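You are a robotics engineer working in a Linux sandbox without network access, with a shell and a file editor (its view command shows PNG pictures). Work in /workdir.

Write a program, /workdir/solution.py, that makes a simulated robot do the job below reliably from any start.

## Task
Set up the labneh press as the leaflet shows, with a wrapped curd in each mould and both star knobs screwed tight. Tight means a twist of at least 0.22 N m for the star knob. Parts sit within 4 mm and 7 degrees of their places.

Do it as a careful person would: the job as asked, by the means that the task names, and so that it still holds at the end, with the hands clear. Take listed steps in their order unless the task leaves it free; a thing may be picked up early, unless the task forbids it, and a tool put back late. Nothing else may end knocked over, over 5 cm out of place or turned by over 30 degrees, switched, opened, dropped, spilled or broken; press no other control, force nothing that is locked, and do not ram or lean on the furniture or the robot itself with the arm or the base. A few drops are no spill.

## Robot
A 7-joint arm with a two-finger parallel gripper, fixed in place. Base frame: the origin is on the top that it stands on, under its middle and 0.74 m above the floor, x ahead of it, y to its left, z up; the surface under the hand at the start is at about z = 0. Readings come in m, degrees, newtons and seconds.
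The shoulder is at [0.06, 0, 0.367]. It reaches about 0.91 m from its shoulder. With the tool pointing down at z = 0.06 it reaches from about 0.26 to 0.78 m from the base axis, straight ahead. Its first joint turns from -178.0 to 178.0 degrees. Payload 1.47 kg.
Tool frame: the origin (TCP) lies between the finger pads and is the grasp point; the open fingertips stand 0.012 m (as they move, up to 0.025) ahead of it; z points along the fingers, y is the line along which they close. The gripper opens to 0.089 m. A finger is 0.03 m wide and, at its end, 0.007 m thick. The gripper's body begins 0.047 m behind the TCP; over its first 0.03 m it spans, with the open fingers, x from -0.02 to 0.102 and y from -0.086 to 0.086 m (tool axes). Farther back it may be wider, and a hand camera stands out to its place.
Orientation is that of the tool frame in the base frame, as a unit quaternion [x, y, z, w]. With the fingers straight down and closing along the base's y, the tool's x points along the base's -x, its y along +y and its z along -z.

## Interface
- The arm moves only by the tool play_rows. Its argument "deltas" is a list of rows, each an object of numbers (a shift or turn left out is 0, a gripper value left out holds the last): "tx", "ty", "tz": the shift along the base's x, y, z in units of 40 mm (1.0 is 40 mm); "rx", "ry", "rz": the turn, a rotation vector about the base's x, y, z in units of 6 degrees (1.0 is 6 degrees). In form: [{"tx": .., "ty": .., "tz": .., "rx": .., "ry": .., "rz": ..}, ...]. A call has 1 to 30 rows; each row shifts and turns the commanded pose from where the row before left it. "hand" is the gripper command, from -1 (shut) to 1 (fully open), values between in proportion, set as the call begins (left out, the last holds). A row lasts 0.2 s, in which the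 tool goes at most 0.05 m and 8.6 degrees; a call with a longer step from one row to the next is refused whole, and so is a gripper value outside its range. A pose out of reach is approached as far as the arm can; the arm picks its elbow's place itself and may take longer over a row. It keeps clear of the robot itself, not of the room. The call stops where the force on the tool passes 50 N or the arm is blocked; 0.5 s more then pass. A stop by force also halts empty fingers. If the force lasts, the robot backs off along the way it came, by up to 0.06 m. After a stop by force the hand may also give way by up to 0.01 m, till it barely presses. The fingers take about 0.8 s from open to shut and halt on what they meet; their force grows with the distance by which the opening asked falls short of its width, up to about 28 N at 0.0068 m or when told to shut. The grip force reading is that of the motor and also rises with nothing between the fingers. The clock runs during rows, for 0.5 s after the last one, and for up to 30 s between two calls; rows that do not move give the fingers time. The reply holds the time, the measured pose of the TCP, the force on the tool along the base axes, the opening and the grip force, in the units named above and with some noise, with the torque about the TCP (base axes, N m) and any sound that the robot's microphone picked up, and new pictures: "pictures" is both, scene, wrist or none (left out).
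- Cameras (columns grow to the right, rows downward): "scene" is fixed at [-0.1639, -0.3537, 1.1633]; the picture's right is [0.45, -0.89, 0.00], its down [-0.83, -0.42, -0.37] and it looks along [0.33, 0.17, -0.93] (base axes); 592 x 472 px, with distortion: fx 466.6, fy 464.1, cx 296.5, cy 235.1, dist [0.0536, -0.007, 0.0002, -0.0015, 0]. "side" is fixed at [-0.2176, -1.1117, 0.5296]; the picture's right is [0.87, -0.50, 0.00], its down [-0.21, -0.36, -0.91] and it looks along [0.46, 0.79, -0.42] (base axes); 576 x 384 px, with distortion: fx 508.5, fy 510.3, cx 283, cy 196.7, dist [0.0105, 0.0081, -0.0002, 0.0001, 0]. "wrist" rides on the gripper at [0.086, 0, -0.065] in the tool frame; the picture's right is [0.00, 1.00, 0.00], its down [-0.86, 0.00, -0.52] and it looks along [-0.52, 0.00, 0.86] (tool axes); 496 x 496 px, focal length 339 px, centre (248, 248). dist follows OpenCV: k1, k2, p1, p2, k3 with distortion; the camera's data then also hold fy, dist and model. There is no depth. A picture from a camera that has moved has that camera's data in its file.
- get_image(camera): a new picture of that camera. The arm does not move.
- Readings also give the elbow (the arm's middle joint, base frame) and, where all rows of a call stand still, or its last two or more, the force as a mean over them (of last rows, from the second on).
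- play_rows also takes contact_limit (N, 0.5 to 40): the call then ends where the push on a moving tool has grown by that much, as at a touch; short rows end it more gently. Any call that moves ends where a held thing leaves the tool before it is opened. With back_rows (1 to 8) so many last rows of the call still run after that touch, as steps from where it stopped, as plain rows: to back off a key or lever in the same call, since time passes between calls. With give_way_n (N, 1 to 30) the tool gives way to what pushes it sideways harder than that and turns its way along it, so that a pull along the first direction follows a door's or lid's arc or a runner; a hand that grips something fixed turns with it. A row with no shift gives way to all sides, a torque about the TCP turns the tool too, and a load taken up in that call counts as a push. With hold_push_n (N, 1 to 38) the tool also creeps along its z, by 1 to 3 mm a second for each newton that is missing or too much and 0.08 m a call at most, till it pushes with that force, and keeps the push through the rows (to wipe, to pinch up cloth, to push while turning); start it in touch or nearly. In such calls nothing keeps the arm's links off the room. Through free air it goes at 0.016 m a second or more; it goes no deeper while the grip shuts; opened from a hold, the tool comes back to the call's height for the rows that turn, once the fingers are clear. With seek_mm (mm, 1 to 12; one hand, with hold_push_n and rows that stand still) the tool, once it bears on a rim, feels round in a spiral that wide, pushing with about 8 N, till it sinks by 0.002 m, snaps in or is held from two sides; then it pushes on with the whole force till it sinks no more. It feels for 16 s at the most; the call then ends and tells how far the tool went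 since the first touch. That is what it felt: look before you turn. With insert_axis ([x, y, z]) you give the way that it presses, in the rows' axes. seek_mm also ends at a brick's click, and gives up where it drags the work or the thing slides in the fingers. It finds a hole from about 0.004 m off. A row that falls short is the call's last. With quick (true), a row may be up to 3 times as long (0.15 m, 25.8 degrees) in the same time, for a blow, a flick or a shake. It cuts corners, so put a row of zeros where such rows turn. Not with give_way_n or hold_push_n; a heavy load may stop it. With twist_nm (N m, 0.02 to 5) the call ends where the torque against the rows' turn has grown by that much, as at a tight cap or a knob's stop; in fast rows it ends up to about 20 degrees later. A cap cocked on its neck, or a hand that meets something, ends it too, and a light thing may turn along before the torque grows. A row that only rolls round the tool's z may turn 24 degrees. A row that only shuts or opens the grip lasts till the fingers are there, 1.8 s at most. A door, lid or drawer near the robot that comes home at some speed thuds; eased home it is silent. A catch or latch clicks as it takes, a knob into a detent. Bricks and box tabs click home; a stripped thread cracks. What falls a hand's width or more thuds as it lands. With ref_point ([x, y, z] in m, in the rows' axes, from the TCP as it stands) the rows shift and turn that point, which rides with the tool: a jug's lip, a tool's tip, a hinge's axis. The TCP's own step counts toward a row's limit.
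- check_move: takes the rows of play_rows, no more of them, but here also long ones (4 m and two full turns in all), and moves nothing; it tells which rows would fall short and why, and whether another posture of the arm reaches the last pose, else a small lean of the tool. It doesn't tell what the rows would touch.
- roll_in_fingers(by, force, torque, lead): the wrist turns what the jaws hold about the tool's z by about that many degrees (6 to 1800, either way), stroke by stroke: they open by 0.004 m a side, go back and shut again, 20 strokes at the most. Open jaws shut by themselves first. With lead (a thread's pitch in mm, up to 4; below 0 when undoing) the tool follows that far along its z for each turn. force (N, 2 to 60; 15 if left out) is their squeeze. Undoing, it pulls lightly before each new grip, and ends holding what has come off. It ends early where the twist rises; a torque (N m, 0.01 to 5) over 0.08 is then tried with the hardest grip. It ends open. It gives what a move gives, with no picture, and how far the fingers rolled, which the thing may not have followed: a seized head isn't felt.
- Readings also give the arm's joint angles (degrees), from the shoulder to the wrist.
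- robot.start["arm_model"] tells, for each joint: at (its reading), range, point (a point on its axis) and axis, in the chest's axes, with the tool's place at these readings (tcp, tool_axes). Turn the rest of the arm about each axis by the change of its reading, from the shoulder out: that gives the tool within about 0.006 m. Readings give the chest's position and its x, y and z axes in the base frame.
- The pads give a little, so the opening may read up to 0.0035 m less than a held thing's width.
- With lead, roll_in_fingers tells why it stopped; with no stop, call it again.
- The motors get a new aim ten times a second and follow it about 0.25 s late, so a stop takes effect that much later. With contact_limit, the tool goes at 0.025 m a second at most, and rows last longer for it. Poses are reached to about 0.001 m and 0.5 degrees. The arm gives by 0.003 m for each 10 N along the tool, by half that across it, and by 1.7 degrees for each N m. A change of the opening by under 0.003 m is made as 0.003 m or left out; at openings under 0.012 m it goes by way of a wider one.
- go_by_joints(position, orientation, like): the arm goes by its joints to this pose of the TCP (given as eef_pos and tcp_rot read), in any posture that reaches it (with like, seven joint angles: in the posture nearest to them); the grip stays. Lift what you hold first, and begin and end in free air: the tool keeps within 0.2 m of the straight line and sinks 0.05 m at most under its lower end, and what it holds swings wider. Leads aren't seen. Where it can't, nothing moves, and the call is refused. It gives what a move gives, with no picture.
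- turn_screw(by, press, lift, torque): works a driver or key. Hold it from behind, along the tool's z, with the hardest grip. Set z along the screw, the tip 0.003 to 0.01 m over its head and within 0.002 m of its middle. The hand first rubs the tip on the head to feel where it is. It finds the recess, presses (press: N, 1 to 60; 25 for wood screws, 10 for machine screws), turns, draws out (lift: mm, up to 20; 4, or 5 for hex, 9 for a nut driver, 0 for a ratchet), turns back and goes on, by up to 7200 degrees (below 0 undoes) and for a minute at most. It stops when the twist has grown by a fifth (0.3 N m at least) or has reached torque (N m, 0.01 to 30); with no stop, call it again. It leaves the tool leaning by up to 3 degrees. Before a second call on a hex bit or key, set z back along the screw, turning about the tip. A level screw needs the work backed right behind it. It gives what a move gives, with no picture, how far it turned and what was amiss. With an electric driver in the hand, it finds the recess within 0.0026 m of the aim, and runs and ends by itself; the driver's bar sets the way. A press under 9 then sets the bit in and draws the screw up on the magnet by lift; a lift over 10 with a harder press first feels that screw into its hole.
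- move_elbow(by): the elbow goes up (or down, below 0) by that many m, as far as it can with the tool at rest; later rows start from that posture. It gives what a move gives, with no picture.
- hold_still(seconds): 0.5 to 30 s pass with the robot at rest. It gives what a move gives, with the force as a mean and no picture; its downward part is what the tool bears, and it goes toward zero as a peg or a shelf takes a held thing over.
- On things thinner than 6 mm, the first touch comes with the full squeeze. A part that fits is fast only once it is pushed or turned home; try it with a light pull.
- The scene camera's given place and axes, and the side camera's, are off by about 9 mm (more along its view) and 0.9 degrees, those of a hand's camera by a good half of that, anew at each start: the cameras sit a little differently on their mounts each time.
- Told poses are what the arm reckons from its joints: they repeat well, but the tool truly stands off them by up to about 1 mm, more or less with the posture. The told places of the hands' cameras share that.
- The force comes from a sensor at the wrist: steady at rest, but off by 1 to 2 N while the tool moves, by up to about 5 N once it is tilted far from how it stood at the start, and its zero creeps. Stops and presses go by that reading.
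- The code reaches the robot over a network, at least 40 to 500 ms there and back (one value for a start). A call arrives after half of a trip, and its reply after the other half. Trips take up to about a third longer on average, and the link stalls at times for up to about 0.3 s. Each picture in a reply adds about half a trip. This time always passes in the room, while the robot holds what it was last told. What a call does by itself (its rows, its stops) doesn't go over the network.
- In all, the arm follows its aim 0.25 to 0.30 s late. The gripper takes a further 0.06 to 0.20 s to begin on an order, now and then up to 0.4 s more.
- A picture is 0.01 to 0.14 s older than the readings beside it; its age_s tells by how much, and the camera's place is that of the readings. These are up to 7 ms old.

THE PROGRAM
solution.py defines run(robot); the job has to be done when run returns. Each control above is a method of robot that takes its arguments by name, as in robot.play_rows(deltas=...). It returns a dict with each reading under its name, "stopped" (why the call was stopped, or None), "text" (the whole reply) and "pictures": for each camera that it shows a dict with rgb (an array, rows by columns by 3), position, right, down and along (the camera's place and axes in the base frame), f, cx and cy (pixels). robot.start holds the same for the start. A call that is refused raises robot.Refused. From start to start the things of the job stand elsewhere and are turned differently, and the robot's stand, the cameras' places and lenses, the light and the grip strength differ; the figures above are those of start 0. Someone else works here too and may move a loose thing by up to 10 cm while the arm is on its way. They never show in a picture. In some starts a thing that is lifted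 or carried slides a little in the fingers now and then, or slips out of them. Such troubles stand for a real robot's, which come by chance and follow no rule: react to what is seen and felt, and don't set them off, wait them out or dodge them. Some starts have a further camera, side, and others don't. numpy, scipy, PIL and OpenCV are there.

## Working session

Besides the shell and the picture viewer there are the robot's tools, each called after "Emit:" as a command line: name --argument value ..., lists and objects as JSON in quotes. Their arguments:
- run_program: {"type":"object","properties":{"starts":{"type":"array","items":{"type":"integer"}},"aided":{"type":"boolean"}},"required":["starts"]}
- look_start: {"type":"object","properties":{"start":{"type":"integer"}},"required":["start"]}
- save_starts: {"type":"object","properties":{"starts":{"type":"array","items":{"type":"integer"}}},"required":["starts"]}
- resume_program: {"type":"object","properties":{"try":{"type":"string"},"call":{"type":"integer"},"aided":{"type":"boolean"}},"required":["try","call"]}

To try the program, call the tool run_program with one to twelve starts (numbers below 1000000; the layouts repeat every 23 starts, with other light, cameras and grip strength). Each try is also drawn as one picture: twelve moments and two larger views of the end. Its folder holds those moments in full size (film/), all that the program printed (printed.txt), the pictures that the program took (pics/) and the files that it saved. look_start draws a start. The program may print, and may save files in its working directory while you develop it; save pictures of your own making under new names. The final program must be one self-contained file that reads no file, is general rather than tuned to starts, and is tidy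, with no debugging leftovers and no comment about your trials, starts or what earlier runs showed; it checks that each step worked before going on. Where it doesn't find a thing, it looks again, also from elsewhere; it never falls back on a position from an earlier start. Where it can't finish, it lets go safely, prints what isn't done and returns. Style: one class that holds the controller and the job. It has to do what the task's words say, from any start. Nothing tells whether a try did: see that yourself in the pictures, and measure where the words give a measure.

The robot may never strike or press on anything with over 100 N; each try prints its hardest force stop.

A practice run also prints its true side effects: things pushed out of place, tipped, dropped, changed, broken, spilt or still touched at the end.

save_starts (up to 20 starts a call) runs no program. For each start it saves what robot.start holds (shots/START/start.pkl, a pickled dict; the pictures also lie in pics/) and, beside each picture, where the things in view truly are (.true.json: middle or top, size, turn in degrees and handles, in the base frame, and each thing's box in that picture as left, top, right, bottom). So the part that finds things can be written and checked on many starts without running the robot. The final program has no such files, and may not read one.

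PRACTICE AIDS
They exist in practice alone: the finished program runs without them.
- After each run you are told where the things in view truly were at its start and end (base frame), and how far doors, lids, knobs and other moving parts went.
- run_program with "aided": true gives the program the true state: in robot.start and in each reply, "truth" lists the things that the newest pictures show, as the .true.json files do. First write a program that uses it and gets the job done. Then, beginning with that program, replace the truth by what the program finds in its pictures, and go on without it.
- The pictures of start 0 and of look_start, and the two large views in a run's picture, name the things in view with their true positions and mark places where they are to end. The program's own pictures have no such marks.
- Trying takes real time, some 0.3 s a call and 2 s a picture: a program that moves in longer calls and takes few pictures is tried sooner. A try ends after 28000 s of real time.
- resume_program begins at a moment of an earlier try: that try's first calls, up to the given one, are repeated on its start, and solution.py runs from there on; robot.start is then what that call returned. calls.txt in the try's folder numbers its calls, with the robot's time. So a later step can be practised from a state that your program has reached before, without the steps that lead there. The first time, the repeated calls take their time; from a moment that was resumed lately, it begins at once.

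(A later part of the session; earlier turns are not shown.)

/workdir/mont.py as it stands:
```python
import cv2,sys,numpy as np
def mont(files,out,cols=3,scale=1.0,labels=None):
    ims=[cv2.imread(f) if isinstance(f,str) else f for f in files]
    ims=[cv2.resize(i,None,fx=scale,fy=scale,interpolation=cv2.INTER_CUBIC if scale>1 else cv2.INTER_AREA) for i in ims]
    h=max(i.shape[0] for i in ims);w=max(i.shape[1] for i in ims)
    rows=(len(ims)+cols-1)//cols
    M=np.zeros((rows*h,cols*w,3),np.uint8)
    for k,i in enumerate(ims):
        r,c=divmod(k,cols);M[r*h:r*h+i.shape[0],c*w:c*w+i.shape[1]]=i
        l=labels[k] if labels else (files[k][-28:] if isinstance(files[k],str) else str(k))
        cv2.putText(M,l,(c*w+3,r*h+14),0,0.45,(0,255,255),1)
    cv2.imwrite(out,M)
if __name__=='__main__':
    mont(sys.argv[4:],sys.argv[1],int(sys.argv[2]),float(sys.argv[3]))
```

View /tmp/m2.png

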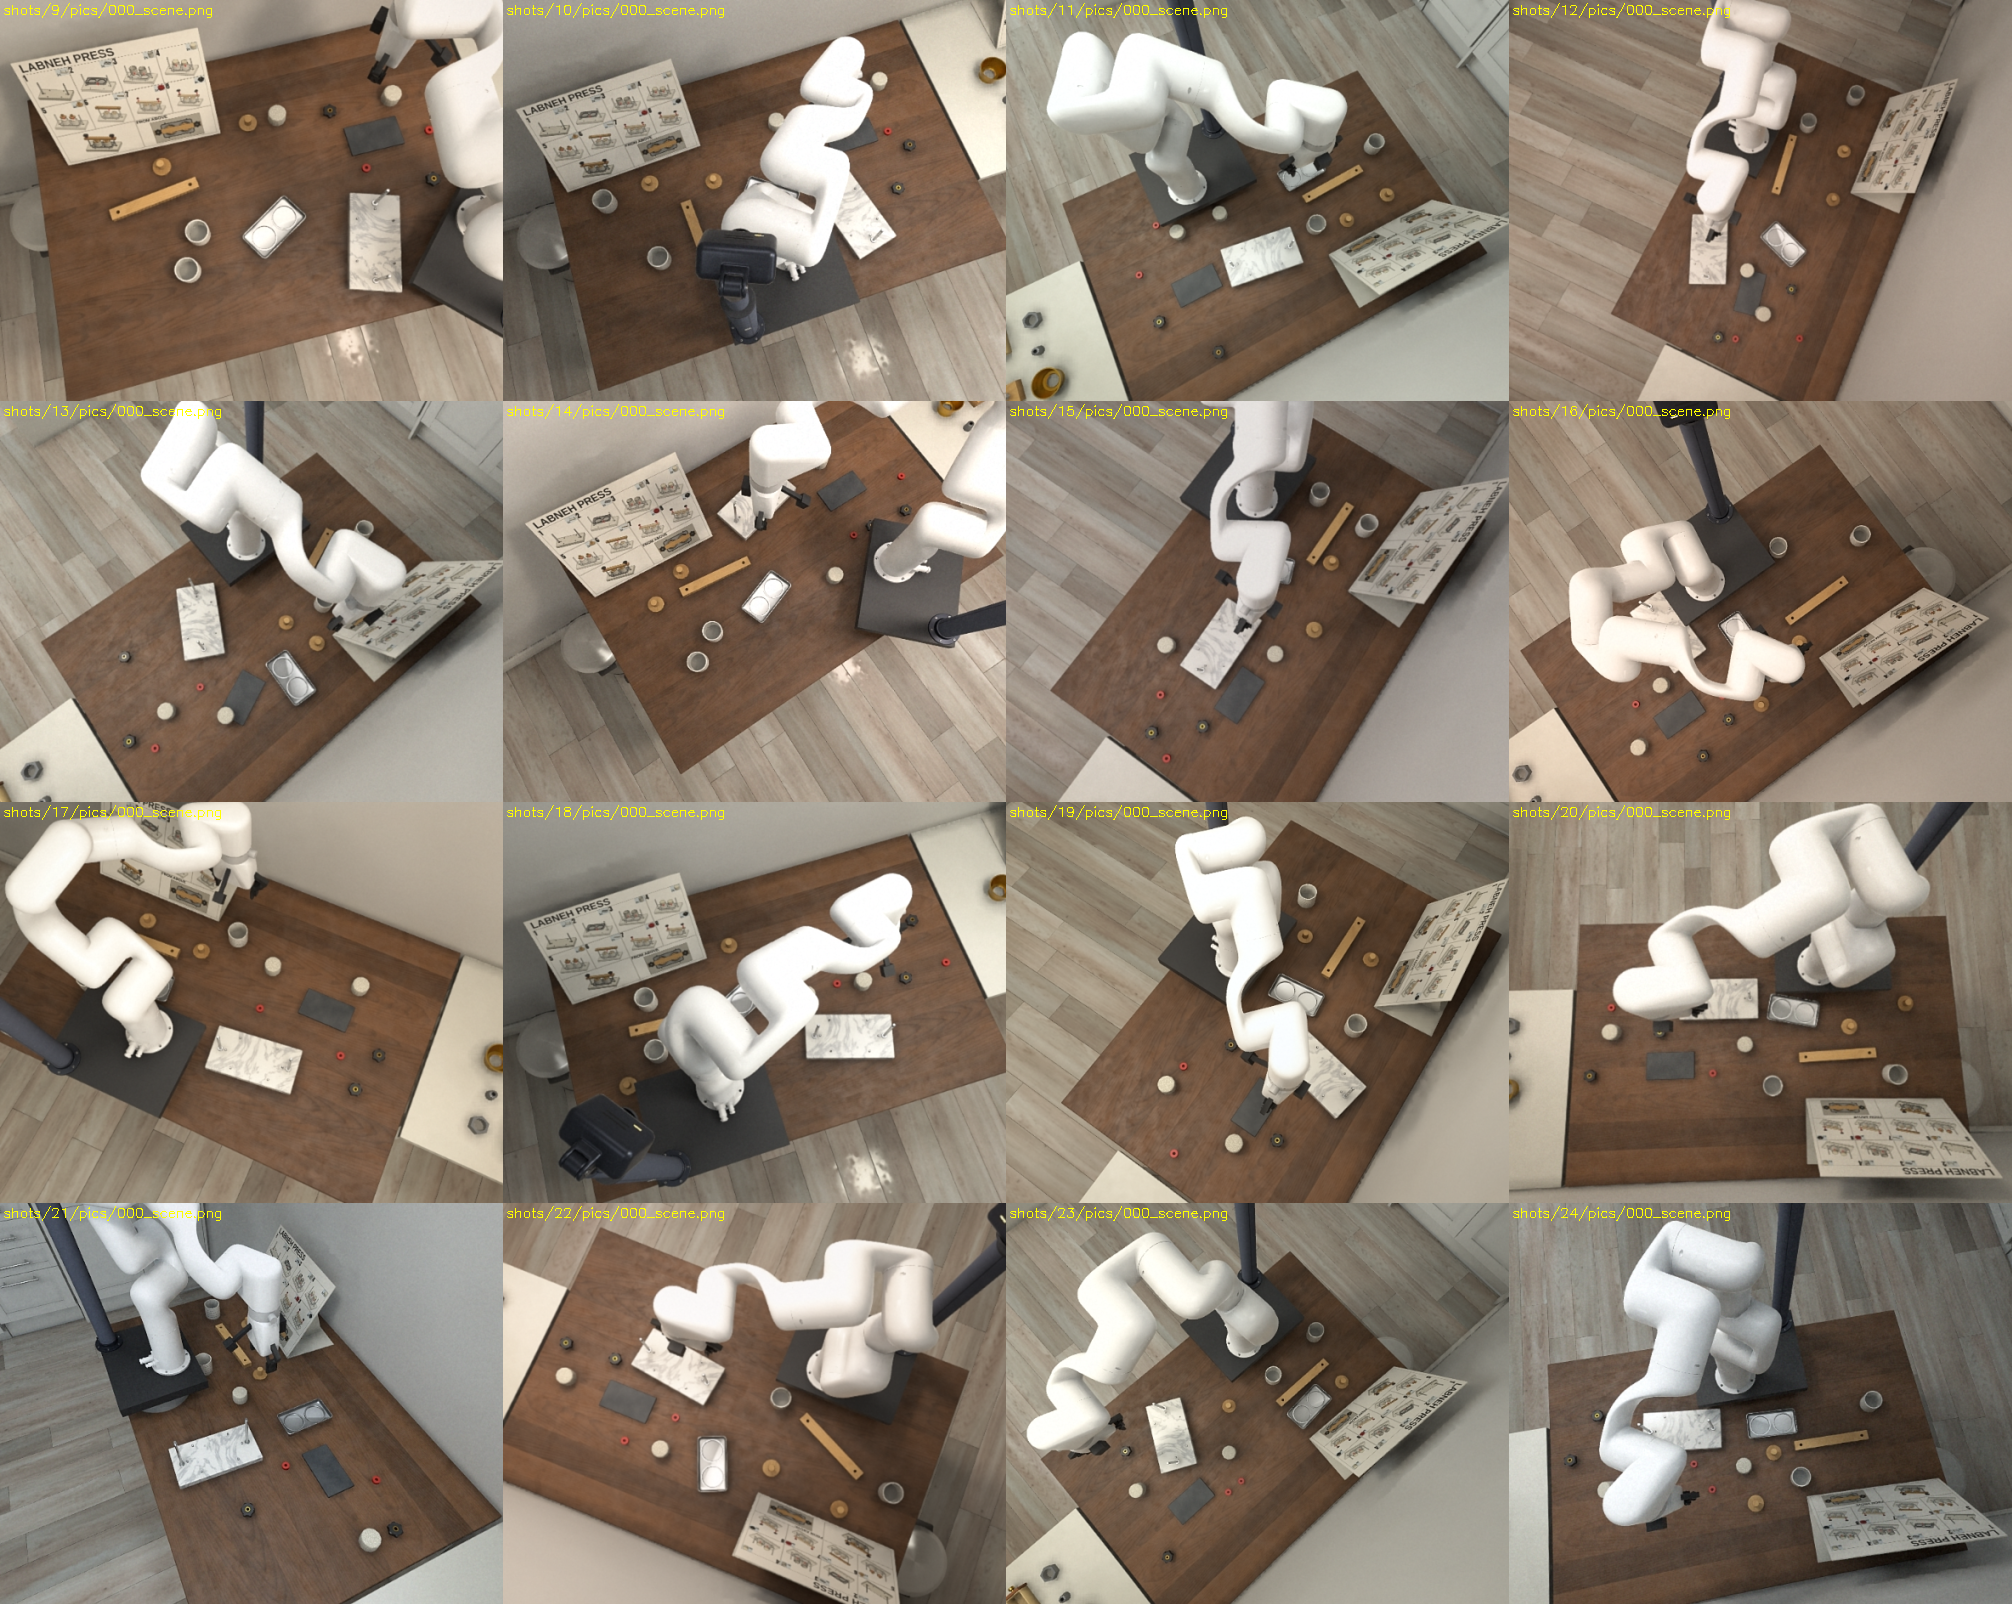

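View /tmp/lay.png

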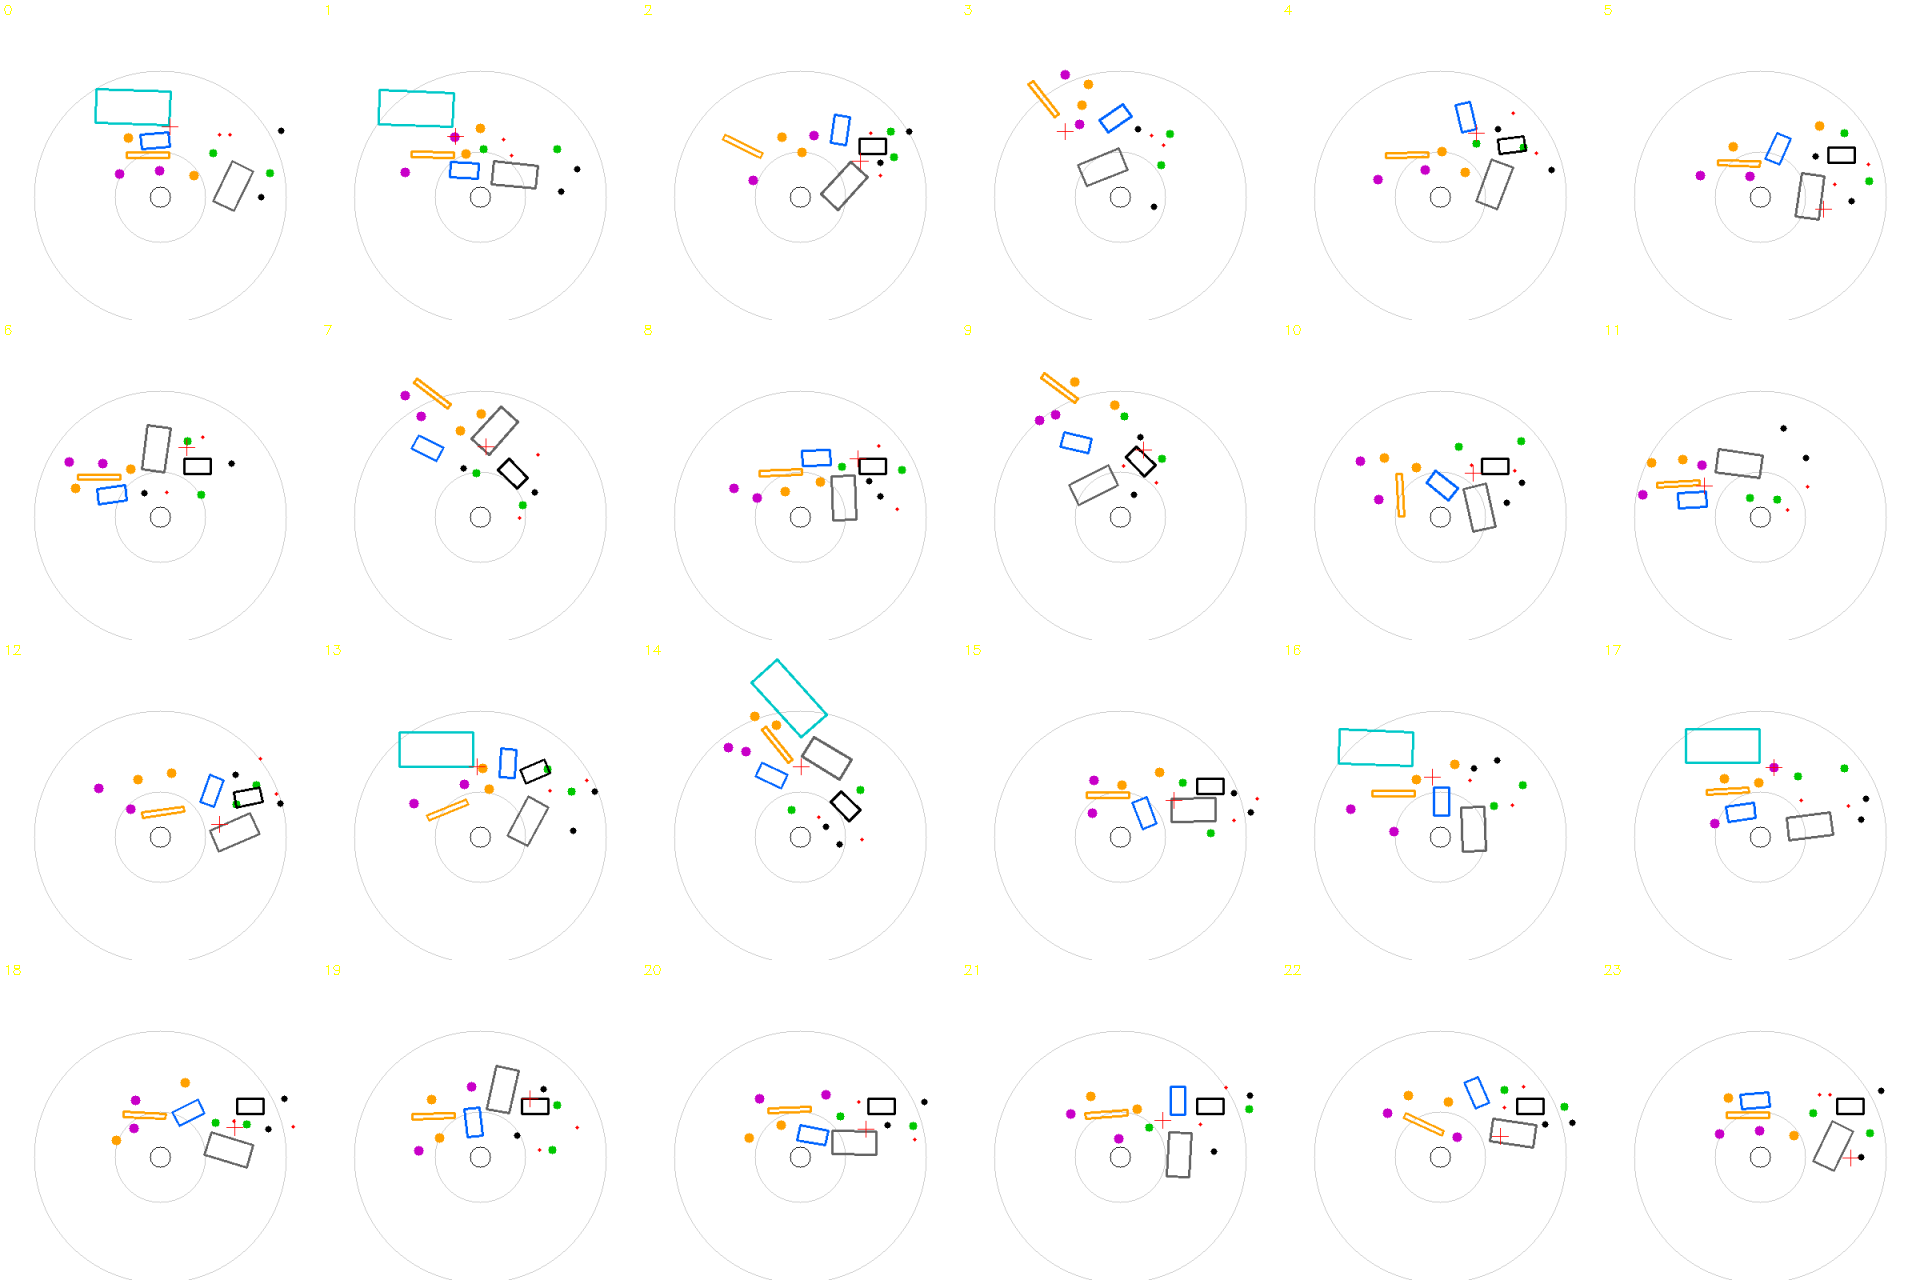

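```bash
cd /workdir; cat > base.py <<'E'
import numpy as np, cv2, pickle
from scipy.spatial.transform import Rotation as Rot
def down(yaw, tilt=0.0):
    """tool down; camera looks along azimuth yaw; tilt leans the fingers toward that azimuth"""
    R0=np.array([[-1.,0,0],[0,1,0],[0,0,-1]])
    return Rot.from_euler('z',yaw,degrees=True).as_matrix()@Rot.from_euler('y',-tilt,degrees=True).as_matrix()@R0
class B:
    def __init__(s,robot):
        s.r=robot; s.last=robot.start; s.n=0
        s.p=np.array(s.last['eef_pos']); s.R=Rot.from_quat(s.last['tcp_rot']).as_matrix()
    def upd(s,r):
        s.last=r; s.p=np.array(r['eef_pos']); s.R=Rot.from_quat(r['tcp_rot']).as_matrix(); return r
    def rows(s,p,R,step=0.045,ang=8):
        d=np.array(p)-s.p; rv=Rot.from_matrix(R@s.R.T).as_rotvec(degrees=True)
        n=max(1,int(np.ceil(max(np.linalg.norm(d)/step,np.linalg.norm(rv)/ang))))
        return [dict(zip(('tx','ty','tz','rx','ry','rz'),map(float,[*(d/n/.04),*(rv/n/6)])))]*n
    def move(s,p,R=None,step=0.045,**k):
        if R is None: R=s.R
        rows=s.rows(p,R,step)
        while rows:
            r=s.upd(s.r.play_rows(deltas=rows[:30],**k)); rows=rows[30:]
            if r['stopped']: print('STOP',r['stopped']);break
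        return r
    def pic(s,name,cam='wrist'):
        r=s.r.get_image(camera=cam); p=r['pictures'][cam]
        p=dict(p); p['tcp']=s.p; p['R']=s.R; p['truth']=r.get('truth')
        pickle.dump(p,open(name+'.pkl','wb')); cv2.imwrite(name+'.png',p['rgb'][...,::-1]); return p
    def camat(s,target,dist,yaw,tilt):
        R=down(yaw,tilt); al=R@np.array([-0.517,0,0.856]); c=np.array(target)-al*dist
        return c-R@np.array([0.086,0,-0.065]),R
E
cat base.py > solution.py; cat >> solution.py <<'E'
def run(robot):
    b=B(robot)
    print(robot.start.get('truth'))
    b.move([0.40,-0.05,0.33],down(0,0))
    for k,(y,z,d) in enumerate([(0.153,0.13,0.3),(0.27,0.17,0.2),(0.153,0.17,0.2),(0.04,0.17,0.2),(0.27,0.07,0.2),(0.153,0.07,0.2),(0.04,0.07,0.2)]):
        p,R=b.camat([0.476+z*0.45,y,z],d,0,25)
        r=b.move(p,R); print(p,r['text'])
        b.pic(f'leaf{k}')
    r=b.move([0.35,0,0.3],down(0,0))
    print(robot.check_move(deltas=[dict(tx=-4,tz=-6)]))
E
```

```text
(no output)
```

Emit:
run_program --starts '[0]' --aided true

```text
start 0: the program ran to its end; ended at 16 s after 17 calls; force stops 0; side effects: none; picture: runs/003_start0/film.png
truly, at the start (base frame, m): press base middle [0.124, -0.417, 0.072], turned -26.0 degrees; whey tray middle [0.382, 0.026, 0.01], turned 95.0 degrees; press bar middle [0.3, 0.07, 0.009], turned -90.0 degrees; cheese mould middle [0.192, 0.231, 0.028], turned 39.0 degrees; wrapped curd middle [0.196, -0.626, 0.02], turned 66.0 degrees; wooden plunger middle [0.183, -0.192, 0.017], turned 58.0 degrees; thrust collar middle [0.416, -0.339, 0.005], turned 146.0 degrees; cheese mould middle [0.21, 0.003, 0.028], turned -119.0 degrees; wrapped curd middle [0.313, -0.303, 0.02], turned -175.0 degrees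; wooden plunger middle [0.396, 0.181, 0.017], turned 67.0 degrees; thrust collar middle [0.415, -0.398, 0.005], turned -118.0 degrees; star knob middle [0.06, -0.574, 0.011], turned 77.0 degrees; star knob middle [0.437, -0.689, 0.011], turned -144.0 degrees; press leaflet middle [0.572, 0.153, 0.133], turned -92.0 degrees
truly, at the end (base frame, m): press base middle [0.124, -0.417, 0.072], turned -26.0 degrees; whey tray middle [0.382, 0.026, 0.01], turned 95.0 degrees; press bar middle [0.3, 0.07, 0.009], turned -90.0 degrees; cheese mould middle [0.192, 0.231, 0.028], turned 39.0 degrees; wrapped curd middle [0.196, -0.626, 0.02], turned 66.0 degrees; wooden plunger middle [0.183, -0.192, 0.017], turned 58.0 degrees; thrust collar middle [0.416, -0.339, 0.005], turned 146.0 degrees; cheese mould middle [0.21, 0.003, 0.028], turned -119.0 degrees; wrapped curd middle [0.313, -0.303, 0.02], turned -175.0 degrees; wooden plunger middle [0.396, 0.181, 0.017], turned 67.0 degrees; thrust collar middle [0.415, -0.398, 0.005], turned -118.0 degrees; star knob middle [0.06, -0.574, 0.011], turned 77.0 degrees; star knob middle [0.437, -0.689, 0.011], turned -144.0 degrees; press leaflet middle [0.572, 0.153, 0.133], turned -92.0 degrees
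0]]
{'stopped': None, 'text': "would fall short: row 1 (row 1: the arm would meet the robot's body; short by 0.183 m and 0.0 degrees; no clear posture reaches the last pose from here; it does with the tool turned by [0.0, 30.0, 0.0] degrees about the base axes)", 'would fall short': "row 1 (row 1: the arm would meet the robot's body; short by 0.183 m and 0.0 degrees; no clear posture reaches the last pose from here; it does with the tool turned by [0.0, 30.0, 0.0] degrees about the base axes)", 'truth': [{'name': 'press base', 'centre': [0.124, -0.417, 0.072], 'size': [0.25, 0.13, 0.145], 'yaw': -26.0, 'tilt': 0, 'foot_top_z': [0.0, 0.145]}, {'name': 'whey tray', 'centre': [0.382, 0.026, 0.01], 'size': [0.16, 0.085, 0.02], 'yaw': 95.0, 'tilt': 0, 'foot_top_z': [0.0, 0.02]}, {'name': 'press bar', 'centre': [0.3, 0.07, 0.009], 'size': [0.24, 0.03, 0.018], 'yaw': -90.0, 'tilt': 0, 'foot_top_z': [0.0, 0.018]}, {'name': 'cheese mould', 'centre': [0.192, 0.231, 0.028], 'size': [0.058, 0.058, 0.056], 'yaw': 39.0, 'tilt': 0, 'foot_top_z': [0.0, 0.056]}, {'name': 'wrapped curd', 'centre': [0.196, -0.626, 0.02], 'size': [0.049, 0.049, 0.04], 'yaw': 66.0, 'tilt': 0, 'foot_top_z': [0.0, 0.04]}, {'name': 'wooden plunger', 'centre': [0.183, -0.192, 0.017], 'size': [0.05, 0.05, 0.034], 'yaw': 58.0, 'tilt': 0, 'foot_top_z': [0.0, 0.034]}, {'name': 'thrust collar', 'centre': [0.416, -0.339, 0.005], 'size': [0.022, 0.022, 0.01], 'yaw': 146.0, 'tilt': 0, 'foot_top_z': [0.0, 0.01]}, {'name': 'cheese mould', 'centre': [0.21, 0.003, 0.028], 'size': [0.058, 0.058, 0.056], 'yaw': -119.0, 'tilt': 0, 'foot_top_z': [0.0, 0.056]}, {'name': 'wrapped curd', 'centre': [0.313, -0.303, 0.02], 'size': [0.049, 0.049, 0.04], 'yaw': -175.0, 'tilt': 0, 'foot_top_z': [0.0, 0.04]}, {'name': 'wooden plunger', 'centre':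 [0.396, 0.181, 0.017], 'size': [0.05, 0.05, 0.034], 'yaw': 67.0, 'tilt': 0, 'foot_top_z': [0.0, 0.034]}, {'name': 'thrust collar', 'centre': [0.415, -0.398, 0.005], 'size': [0.022, 0.022, 0.01], 'yaw': -118.0, 'tilt': 0, 'foot_top_z': [0.0, 0.01]}, {'name': 'star knob', 'centre': [0.06, -0.574, 0.011], 'size': [0.036, 0.036, 0.022], 'yaw': 77.0, 'tilt': 0, 'foot_top_z': [0.0, 0.022]}, {'name': 'star knob', 'centre': [0.437, -0.689, 0.011], 'size': [0.036, 0.036, 0.022], 'yaw': -144.0, 'tilt': 0, 'foot_top_z': [0.0, 0.022]}, {'name': 'press leaflet', 'centre': [0.572, 0.153, 0.133], 'size': [0.42, 0.193, 0.265], 'yaw': -92.0, 'tilt': 0, 'foot_top_z': [0.0, 0.265]}], 'pictures': {}}
```

```bash
cd /workdir; ls runs/003_start0 runs/003_start0/*/ | head -60; grep -v truth runs/003_start0/printed.txt | tail -30 | cut -c1-300; cd runs/003_start0; python3 ../../mont.py /tmp/m.png 3 1.3 leaf[1-6].png
```

```text
runs/003_start0:
calls.txt
film
film.png
leaf0.pkl
leaf0.png
leaf1.pkl
leaf1.png
leaf2.pkl
leaf2.png
leaf3.pkl
leaf3.png
leaf4.pkl
leaf4.png
leaf5.pkl
leaf5.png
leaf6.pkl
leaf6.png
pics
printed.txt
solution.py

runs/003_start0/film/:
00_0s.png
01_0s.png
02_6s.png
03_6s.png
04_6s.png
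05_6s.png
06_12s.png
07_12s.png
08_12s.png
09_12s.png
10_16s.png
11_16s.png

runs/003_start0/pics/:
000_scene.json
000_scene.png
000_side.json
000_side.png
000_wrist.json
000_wrist.png
003_wrist.json
003_wrist.png
005_wrist.json
005_wrist.png
008_wrist.json
008_wrist.png
010_wrist.json
010_wrist.png
012_wrist.json
012_wrist.png
015_wrist.json
015_wrist.png
017_wrist.json
017_wrist.png
joint angles: [-62.4, -40.6, 108.5, 140.5, 64.8, 19.1, 175.4]
elbow: [0.01, 0.2029, 0.579]
out of reach, approached as far as the arm can: row 6 (row 6: the arm would meet the robot's body; short by 0.02 m and 0.0 degrees)
joints allow a turn about the tool's z of: [0.0, -360.0]
chest position: [-0.0, -0.0002, 0.367]
chest axes: [[1.0, 0.0001, 0.0], [-0.0001, 1.0, 0.0], [0.0, 0.0, 1.0]]
[0.44684819 0.153      0.15889633] clock: 12.1
eef_pos: [0.4462, 0.1521, 0.1589]
tcp_rot: [0.001, 0.976, 0.0, 0.216]
force: [-0.3, -0.8, 0.2]
torque: [0.11, -0.03, 0.06]
finger_gap: 0.0888
grip_force: 0.1
joint angles: [-67.7, -30.3, 107.2, 149.6, 80.3, 11.0, 148.5]
elbow: [0.0449, 0.168, 0.6119]
joints allow a turn about the tool's z of: [20.0, -360.0]
chest position: [-0.0, -0.0002, 0.367]
chest axes: [[1.0, 0.0, 0.0], [0.0, 1.0, 0.0], [0.0, 0.0, 1.0]]
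[0.44684819 0.04       0.15889633] clock: 13.5
eef_pos: [0.4476, 0.0403, 0.1591]
tcp_rot: [0.0, 0.976, 0.003, 0.216]
force: [-0.3, -1.0, 0.2]
torque: [0.14, -0.03, 0.06]
finger_gap: 0.0888
grip_force: 0.1
joint angles: [-78.6, -20.1, 100.7, 153.4, 93.4, 9.2, 115.2]
elbow: [0.089, 0.118, 0.6391]
joints allow a turn about the tool's z of: [60.0, -300.0]
chest position: [-0.0, -0.0002, 0.367]
chest axes: [[1.0, 0.0, 0.0], [0.0, 1.0, 0.0], [0.0, 0.0, 1.0]]
```

View /tmp/m.png

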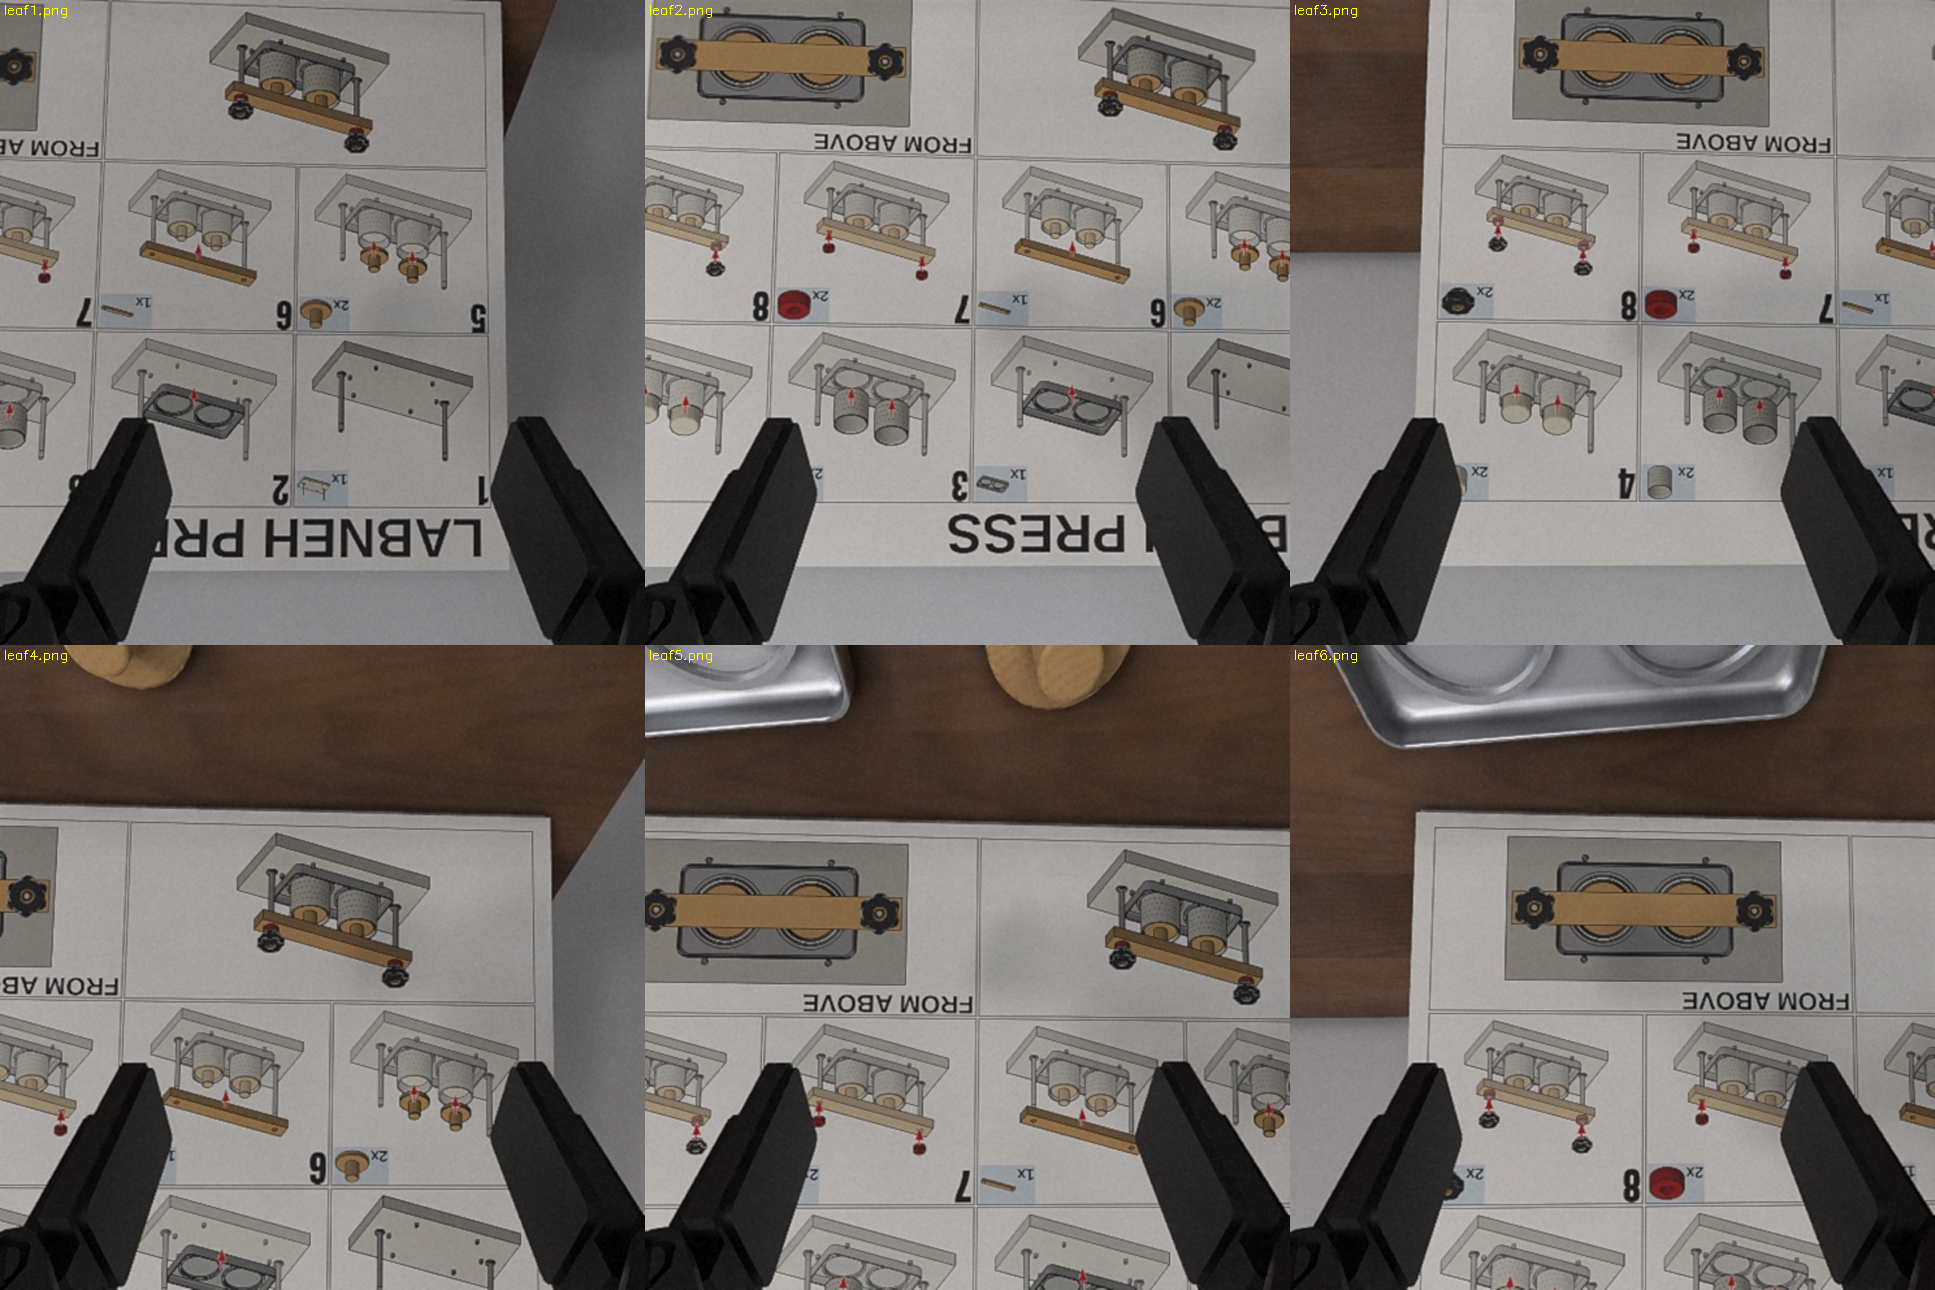

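```bash
cd /workdir
cat > kin.py <<'E'
import numpy as np
from scipy.spatial.transform import Rotation as Rot
def rot(axis,deg):
    x,y,z=axis; a=np.radians(deg); K=np.array([[0,-z,y],[z,0,-x],[-y,x,0]])
    return np.eye(3)+np.sin(a)*K+(1-np.cos(a))*K@K
class Kin:
    def __init__(s,start):
        m=start['arm_model']; s.at=np.array(m['at']); s.rng=np.array(m['range'])
        c=np.array(start['chest position'])
        s.pt=np.array(m['point'])+c; s.ax=np.array(m['axis']); s.ax/=np.linalg.norm(s.ax,axis=1)[:,None]
        s.tcp=np.array(m['tcp'])+c; s.R0=np.array(m['tool_axes']).T
    def fk(s,q):
        R=np.eye(3);t=np.zeros(3);P=[];A=[]
        for i in range(7):
            p=R@s.pt[i]+t;a=R@s.ax[i];P.append(p);A.append(a)
            Q=rot(a,q[i]-s.at[i]);R=Q@R;t=Q@(t-p)+p
        return R@s.tcp+t,R@s.R0,np.array(P),np.array(A)
E
python3 - <<'E'
import pickle,numpy as np
from kin import *
np.set_printoptions(precision=4,suppress=True)
for s in (0,5,11):
    d=pickle.load(open(f'shots/{s}/start.pkl','rb'));k=Kin(d)
    p,R,P,A=k.fk(np.zeros(7));print(p);print(R);print(np.c_[P,A])
E
cat base.py > solution.py; cat >> solution.py <<'E'
def run(robot):
    b=B(robot)
    T=robot.start['truth']
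    def go(p,R):
        az=np.degrees(np.arctan2(p[1],p[0]-.06))
        try: r=b.upd(robot.go_by_joints(position=list(map(float,p)),orientation=list(Rot.from_matrix(R).as_quat()),like=[az,-10,0,130,0,60,0]))
        except robot.Refused as e: print('REF',p,e); return False
        print(np.round(p,3),r['joint angles'],r['stopped']);return True
    def view(name,t,dist,yaw,tilt):
        p,R=b.camat(t,dist,yaw,tilt)
        hi=p.copy();hi[2]=max(p[2],0.25)
        if go(hi,R):
            b.move(p,R); b.move(p,R); b.pic(name); b.move(hi,R)
    b.move([0.35,-0.25,0.33],down(0,0))
    c=[0.124,-0.417,0.04]
    for k,(yaw,tilt,d) in enumerate([(-116,-30,0.33),(-116,0,0.3),(64,0,0.3),(-26,0,0.33),(154,0,0.33),(-116,20,0.33)]):
        view(f'base{k}',c,d,yaw,tilt)
    view('knob0',[0.06,-0.574,0.03],0.14,0,-20)
    view('knob1',[0.06,-0.574,0.03],0.14,0,10)
    view('curd0',[0.313,-0.303,0.04],0.16,0,-20)
    view('curd1',[0.313,-0.303,0.04],0.16,0,20)
    view('col0',[0.416,-0.339,0.02],0.14,0,-20)
    view('col1',[0.416,-0.339,0.02],0.14,0,15)
    view('pl0',[0.183,-0.192,0.03],0.16,180,-20)
    view('pl1',[0.183,-0.192,0.03],0.16,180,15)
    view('mould0',[0.21,0.003,0.05],0.18,180,-20)
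    view('mould1',[0.21,0.003,0.05],0.18,180,15)
    view('bar0',[0.3,0.07,0.0],0.25,180,-20)
    view('tray0',[0.382,0.026,0.0],0.2,0,-20)
    view('plate0',[0.15,0.0,0.05],0.4,180,15)
    view('plate1',[0.0,-0.15,0.05],0.4,90,15)
E
```

```text
[-0.041  -0.0002  1.2493]
[[-1.      0.0001 -0.0002]
 [-0.0001 -1.     -0.    ]
 [-0.0002 -0.      1.    ]]
[[ 0.06   -0.0002  0.367   0.      0.      1.    ]
 [ 0.06   -0.0002  0.367   0.      1.      0.    ]
 [ 0.0601 -0.0002  0.66   -0.0001  0.      1.    ]
 [ 0.1126 -0.0002  0.6601 -0.0001  1.      0.    ]
 [ 0.0351 -0.0002  1.0026 -0.0002 -0.      1.    ]
 [ 0.0351 -0.0002  1.0026 -0.0001  1.      0.    ]
 [-0.0409 -0.0002  1.0995 -0.0002 -0.      1.    ]]
[-0.041   0.      1.2492]
[[-1.      0.     -0.0001]
 [-0.     -1.     -0.    ]
 [-0.0001 -0.      1.    ]]
[[ 0.0601  0.0001  0.3669  0.      0.      1.    ]
 [ 0.0601  0.0001  0.3669 -0.      1.      0.    ]
 [ 0.0601  0.0001  0.66   -0.0001 -0.      1.    ]
 [ 0.1126  0.0001  0.6599 -0.0001  1.      0.    ]
 [ 0.0349  0.0001  1.0024 -0.0002 -0.0001  1.    ]
 [ 0.0349  0.0001  1.0024 -0.0001  1.      0.    ]
 [-0.041   0.0001  1.0994 -0.0001 -0.      1.    ]]
[-0.0408 -0.      1.2493]
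[[-1.      0.0003  0.0001]
 [-0.0003 -1.      0.0001]
 [ 0.0001  0.0001  1.    ]]
[[ 0.0601  0.      0.367   0.      0.      1.    ]
 [ 0.0601  0.      0.367  -0.      1.      0.    ]
 [ 0.0601  0.      0.66   -0.      0.      1.    ]
 [ 0.1126 -0.      0.66   -0.0001  1.     -0.    ]
 [ 0.0351 -0.0001  1.0025  0.0001 -0.      1.    ]
 [ 0.0351 -0.0001  1.0025 -0.0002  1.     -0.    ]
 [-0.0408 -0.      1.0995  0.0001  0.0001  1.    ]]
```

Emit:
run_program --starts '[0]' --aided true

```text
start 0: the program ran to its end; ended at 118 s after 93 calls; force stops 0; side effects: none; picture: runs/004_start0/film.png
truly, at the start (base frame, m): press base middle [0.124, -0.417, 0.072], turned -26.0 degrees; whey tray middle [0.382, 0.026, 0.01], turned 95.0 degrees; press bar middle [0.3, 0.07, 0.009], turned -90.0 degrees; cheese mould middle [0.192, 0.231, 0.028], turned 39.0 degrees; wrapped curd middle [0.196, -0.626, 0.02], turned 66.0 degrees; wooden plunger middle [0.183, -0.192, 0.017], turned 58.0 degrees; thrust collar middle [0.416, -0.339, 0.005], turned 146.0 degrees; cheese mould middle [0.21, 0.003, 0.028], turned -119.0 degrees; wrapped curd middle [0.313, -0.303, 0.02], turned -175.0 degrees; wooden plunger middle [0.396, 0.181, 0.017], turned 67.0 degrees; thrust collar middle [0.415, -0.398, 0.005], turned -118.0 degrees; star knob middle [0.06, -0.574, 0.011], turned 77.0 degrees; star knob middle [0.437, -0.689, 0.011], turned -144.0 degrees; press leaflet middle [0.572, 0.153, 0.133], turned -92.0 degrees
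truly, at the end (base frame, m): press base middle [0.124, -0.417, 0.072], turned -26.0 degrees; whey tray middle [0.382, 0.026, 0.01], turned 95.0 degrees; press bar middle [0.3, 0.07, 0.009], turned -90.0 degrees; cheese mould middle [0.192, 0.231, 0.028], turned 39.0 degrees; wrapped curd middle [0.196, -0.626, 0.02], turned 66.0 degrees; wooden plunger middle [0.183, -0.192, 0.017], turned 58.0 degrees; thrust collar middle [0.416, -0.339, 0.005], turned 146.0 degrees; cheese mould middle [0.21, 0.003, 0.028], turned -119.0 degrees; wrapped curd middle [0.313, -0.303, 0.02], turned -175.0 degrees; wooden plunger middle [0.396, 0.181, 0.017], turned 67.0 degrees; thrust collar middle [0.415, -0.398, 0.005], turned -118.0 degrees; star knob middle [0.06, -0.574, 0.011], turned 77.0 degrees; star knob middle [0.437, -0.689, 0.011], turned -144.0 degrees
[ 0.108 -0.449  0.271] [32.5, -76.7, -82.6, 94.2, -47.8, 108.1, -109.6] None
[ 0.154 -0.355  0.25 ] [11.2, -66.4, -71.8, 139.1, -61.2, 83.5, -91.5] None
[ 0.094 -0.479  0.25 ] [-60.5, 8.1, -26.3, 121.5, 4.8, 51.4, 26.7] None
[ 0.048 -0.38   0.257] [-157.1, -25.5, 62.5, 140.3, 27.7, 55.6, 92.4] None
[ 0.2   -0.454  0.257] [-99.1, 6.3, 26.9, 122.2, -3.5, 52.2, -44.4] None
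[ 0.191 -0.279  0.25 ] [5.9, -58.8, -54.4, 159.1, -66.9, 78.0, -71.0] None
[ 0.092 -0.574  0.25 ] [-29.3, 50.0, -68.7, 94.3, 28.2, 65.9, 79.2] None
[ 0.064 -0.574  0.25 ] [-48.8, 37.8, -56.9, 95.4, 43.6, 70.4, 61.8] None
[ 0.341 -0.303  0.25 ] [31.8, 80.5, -102.1, 117.1, 56.0, 96.7, 90.5] None
[ 0.291 -0.303  0.25 ] [-120.9, -30.7, 58.1, 147.7, 56.3, 55.9, 79.2] None
[ 0.448 -0.339  0.25 ] [15.8, 51.0, -72.4, 93.4, 32.0, 83.1, 118.1] None
[ 0.415 -0.339  0.25 ] [31.0, 23.4, -82.5, 126.9, 47.6, 49.7, 99.3] None
REF [ 0.15530604 -0.192       0.25      ] it found no way there; nothing moved
[ 0.198 -0.192  0.25 ] [-30.4, -34.8, -14.0, 159.0, -19.3, 67.7, -32.1] None
REF [0.18616708 0.003      0.25      ] it found no way there; nothing moved
[0.24  0.003 0.25 ] [-6.5, -44.2, 7.4, 164.3, 4.7, 74.5, -3.9] None
[0.29 0.07 0.25] [39.5, -71.7, -21.9, 180.2, -37.2, 57.0, 46.5] None
[0.402 0.026 0.25 ] [-70.2, 92.6, 110.7, 123.7, -61.6, 119.0, -117.7] None
[ 0.338 -0.     0.287] [-0.3, -22.5, 0.2, 144.0, 0.2, 73.4, -0.2] None
[-0.    -0.338  0.287] [-95.1, -9.7, -3.5, 132.4, -2.8, 72.0, -7.2] None
```

```bash
cd /workdir/runs/004_start0; python3 ../../mont.py /tmp/m.png 3 1.3 base?.png;  python3 ../../mont.py /tmp/m2.png 4 1 knob?.png curd?.png col?.png pl1.png mould1.png bar0.png tray0.png plate?.png
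```

```text
(no output)
```

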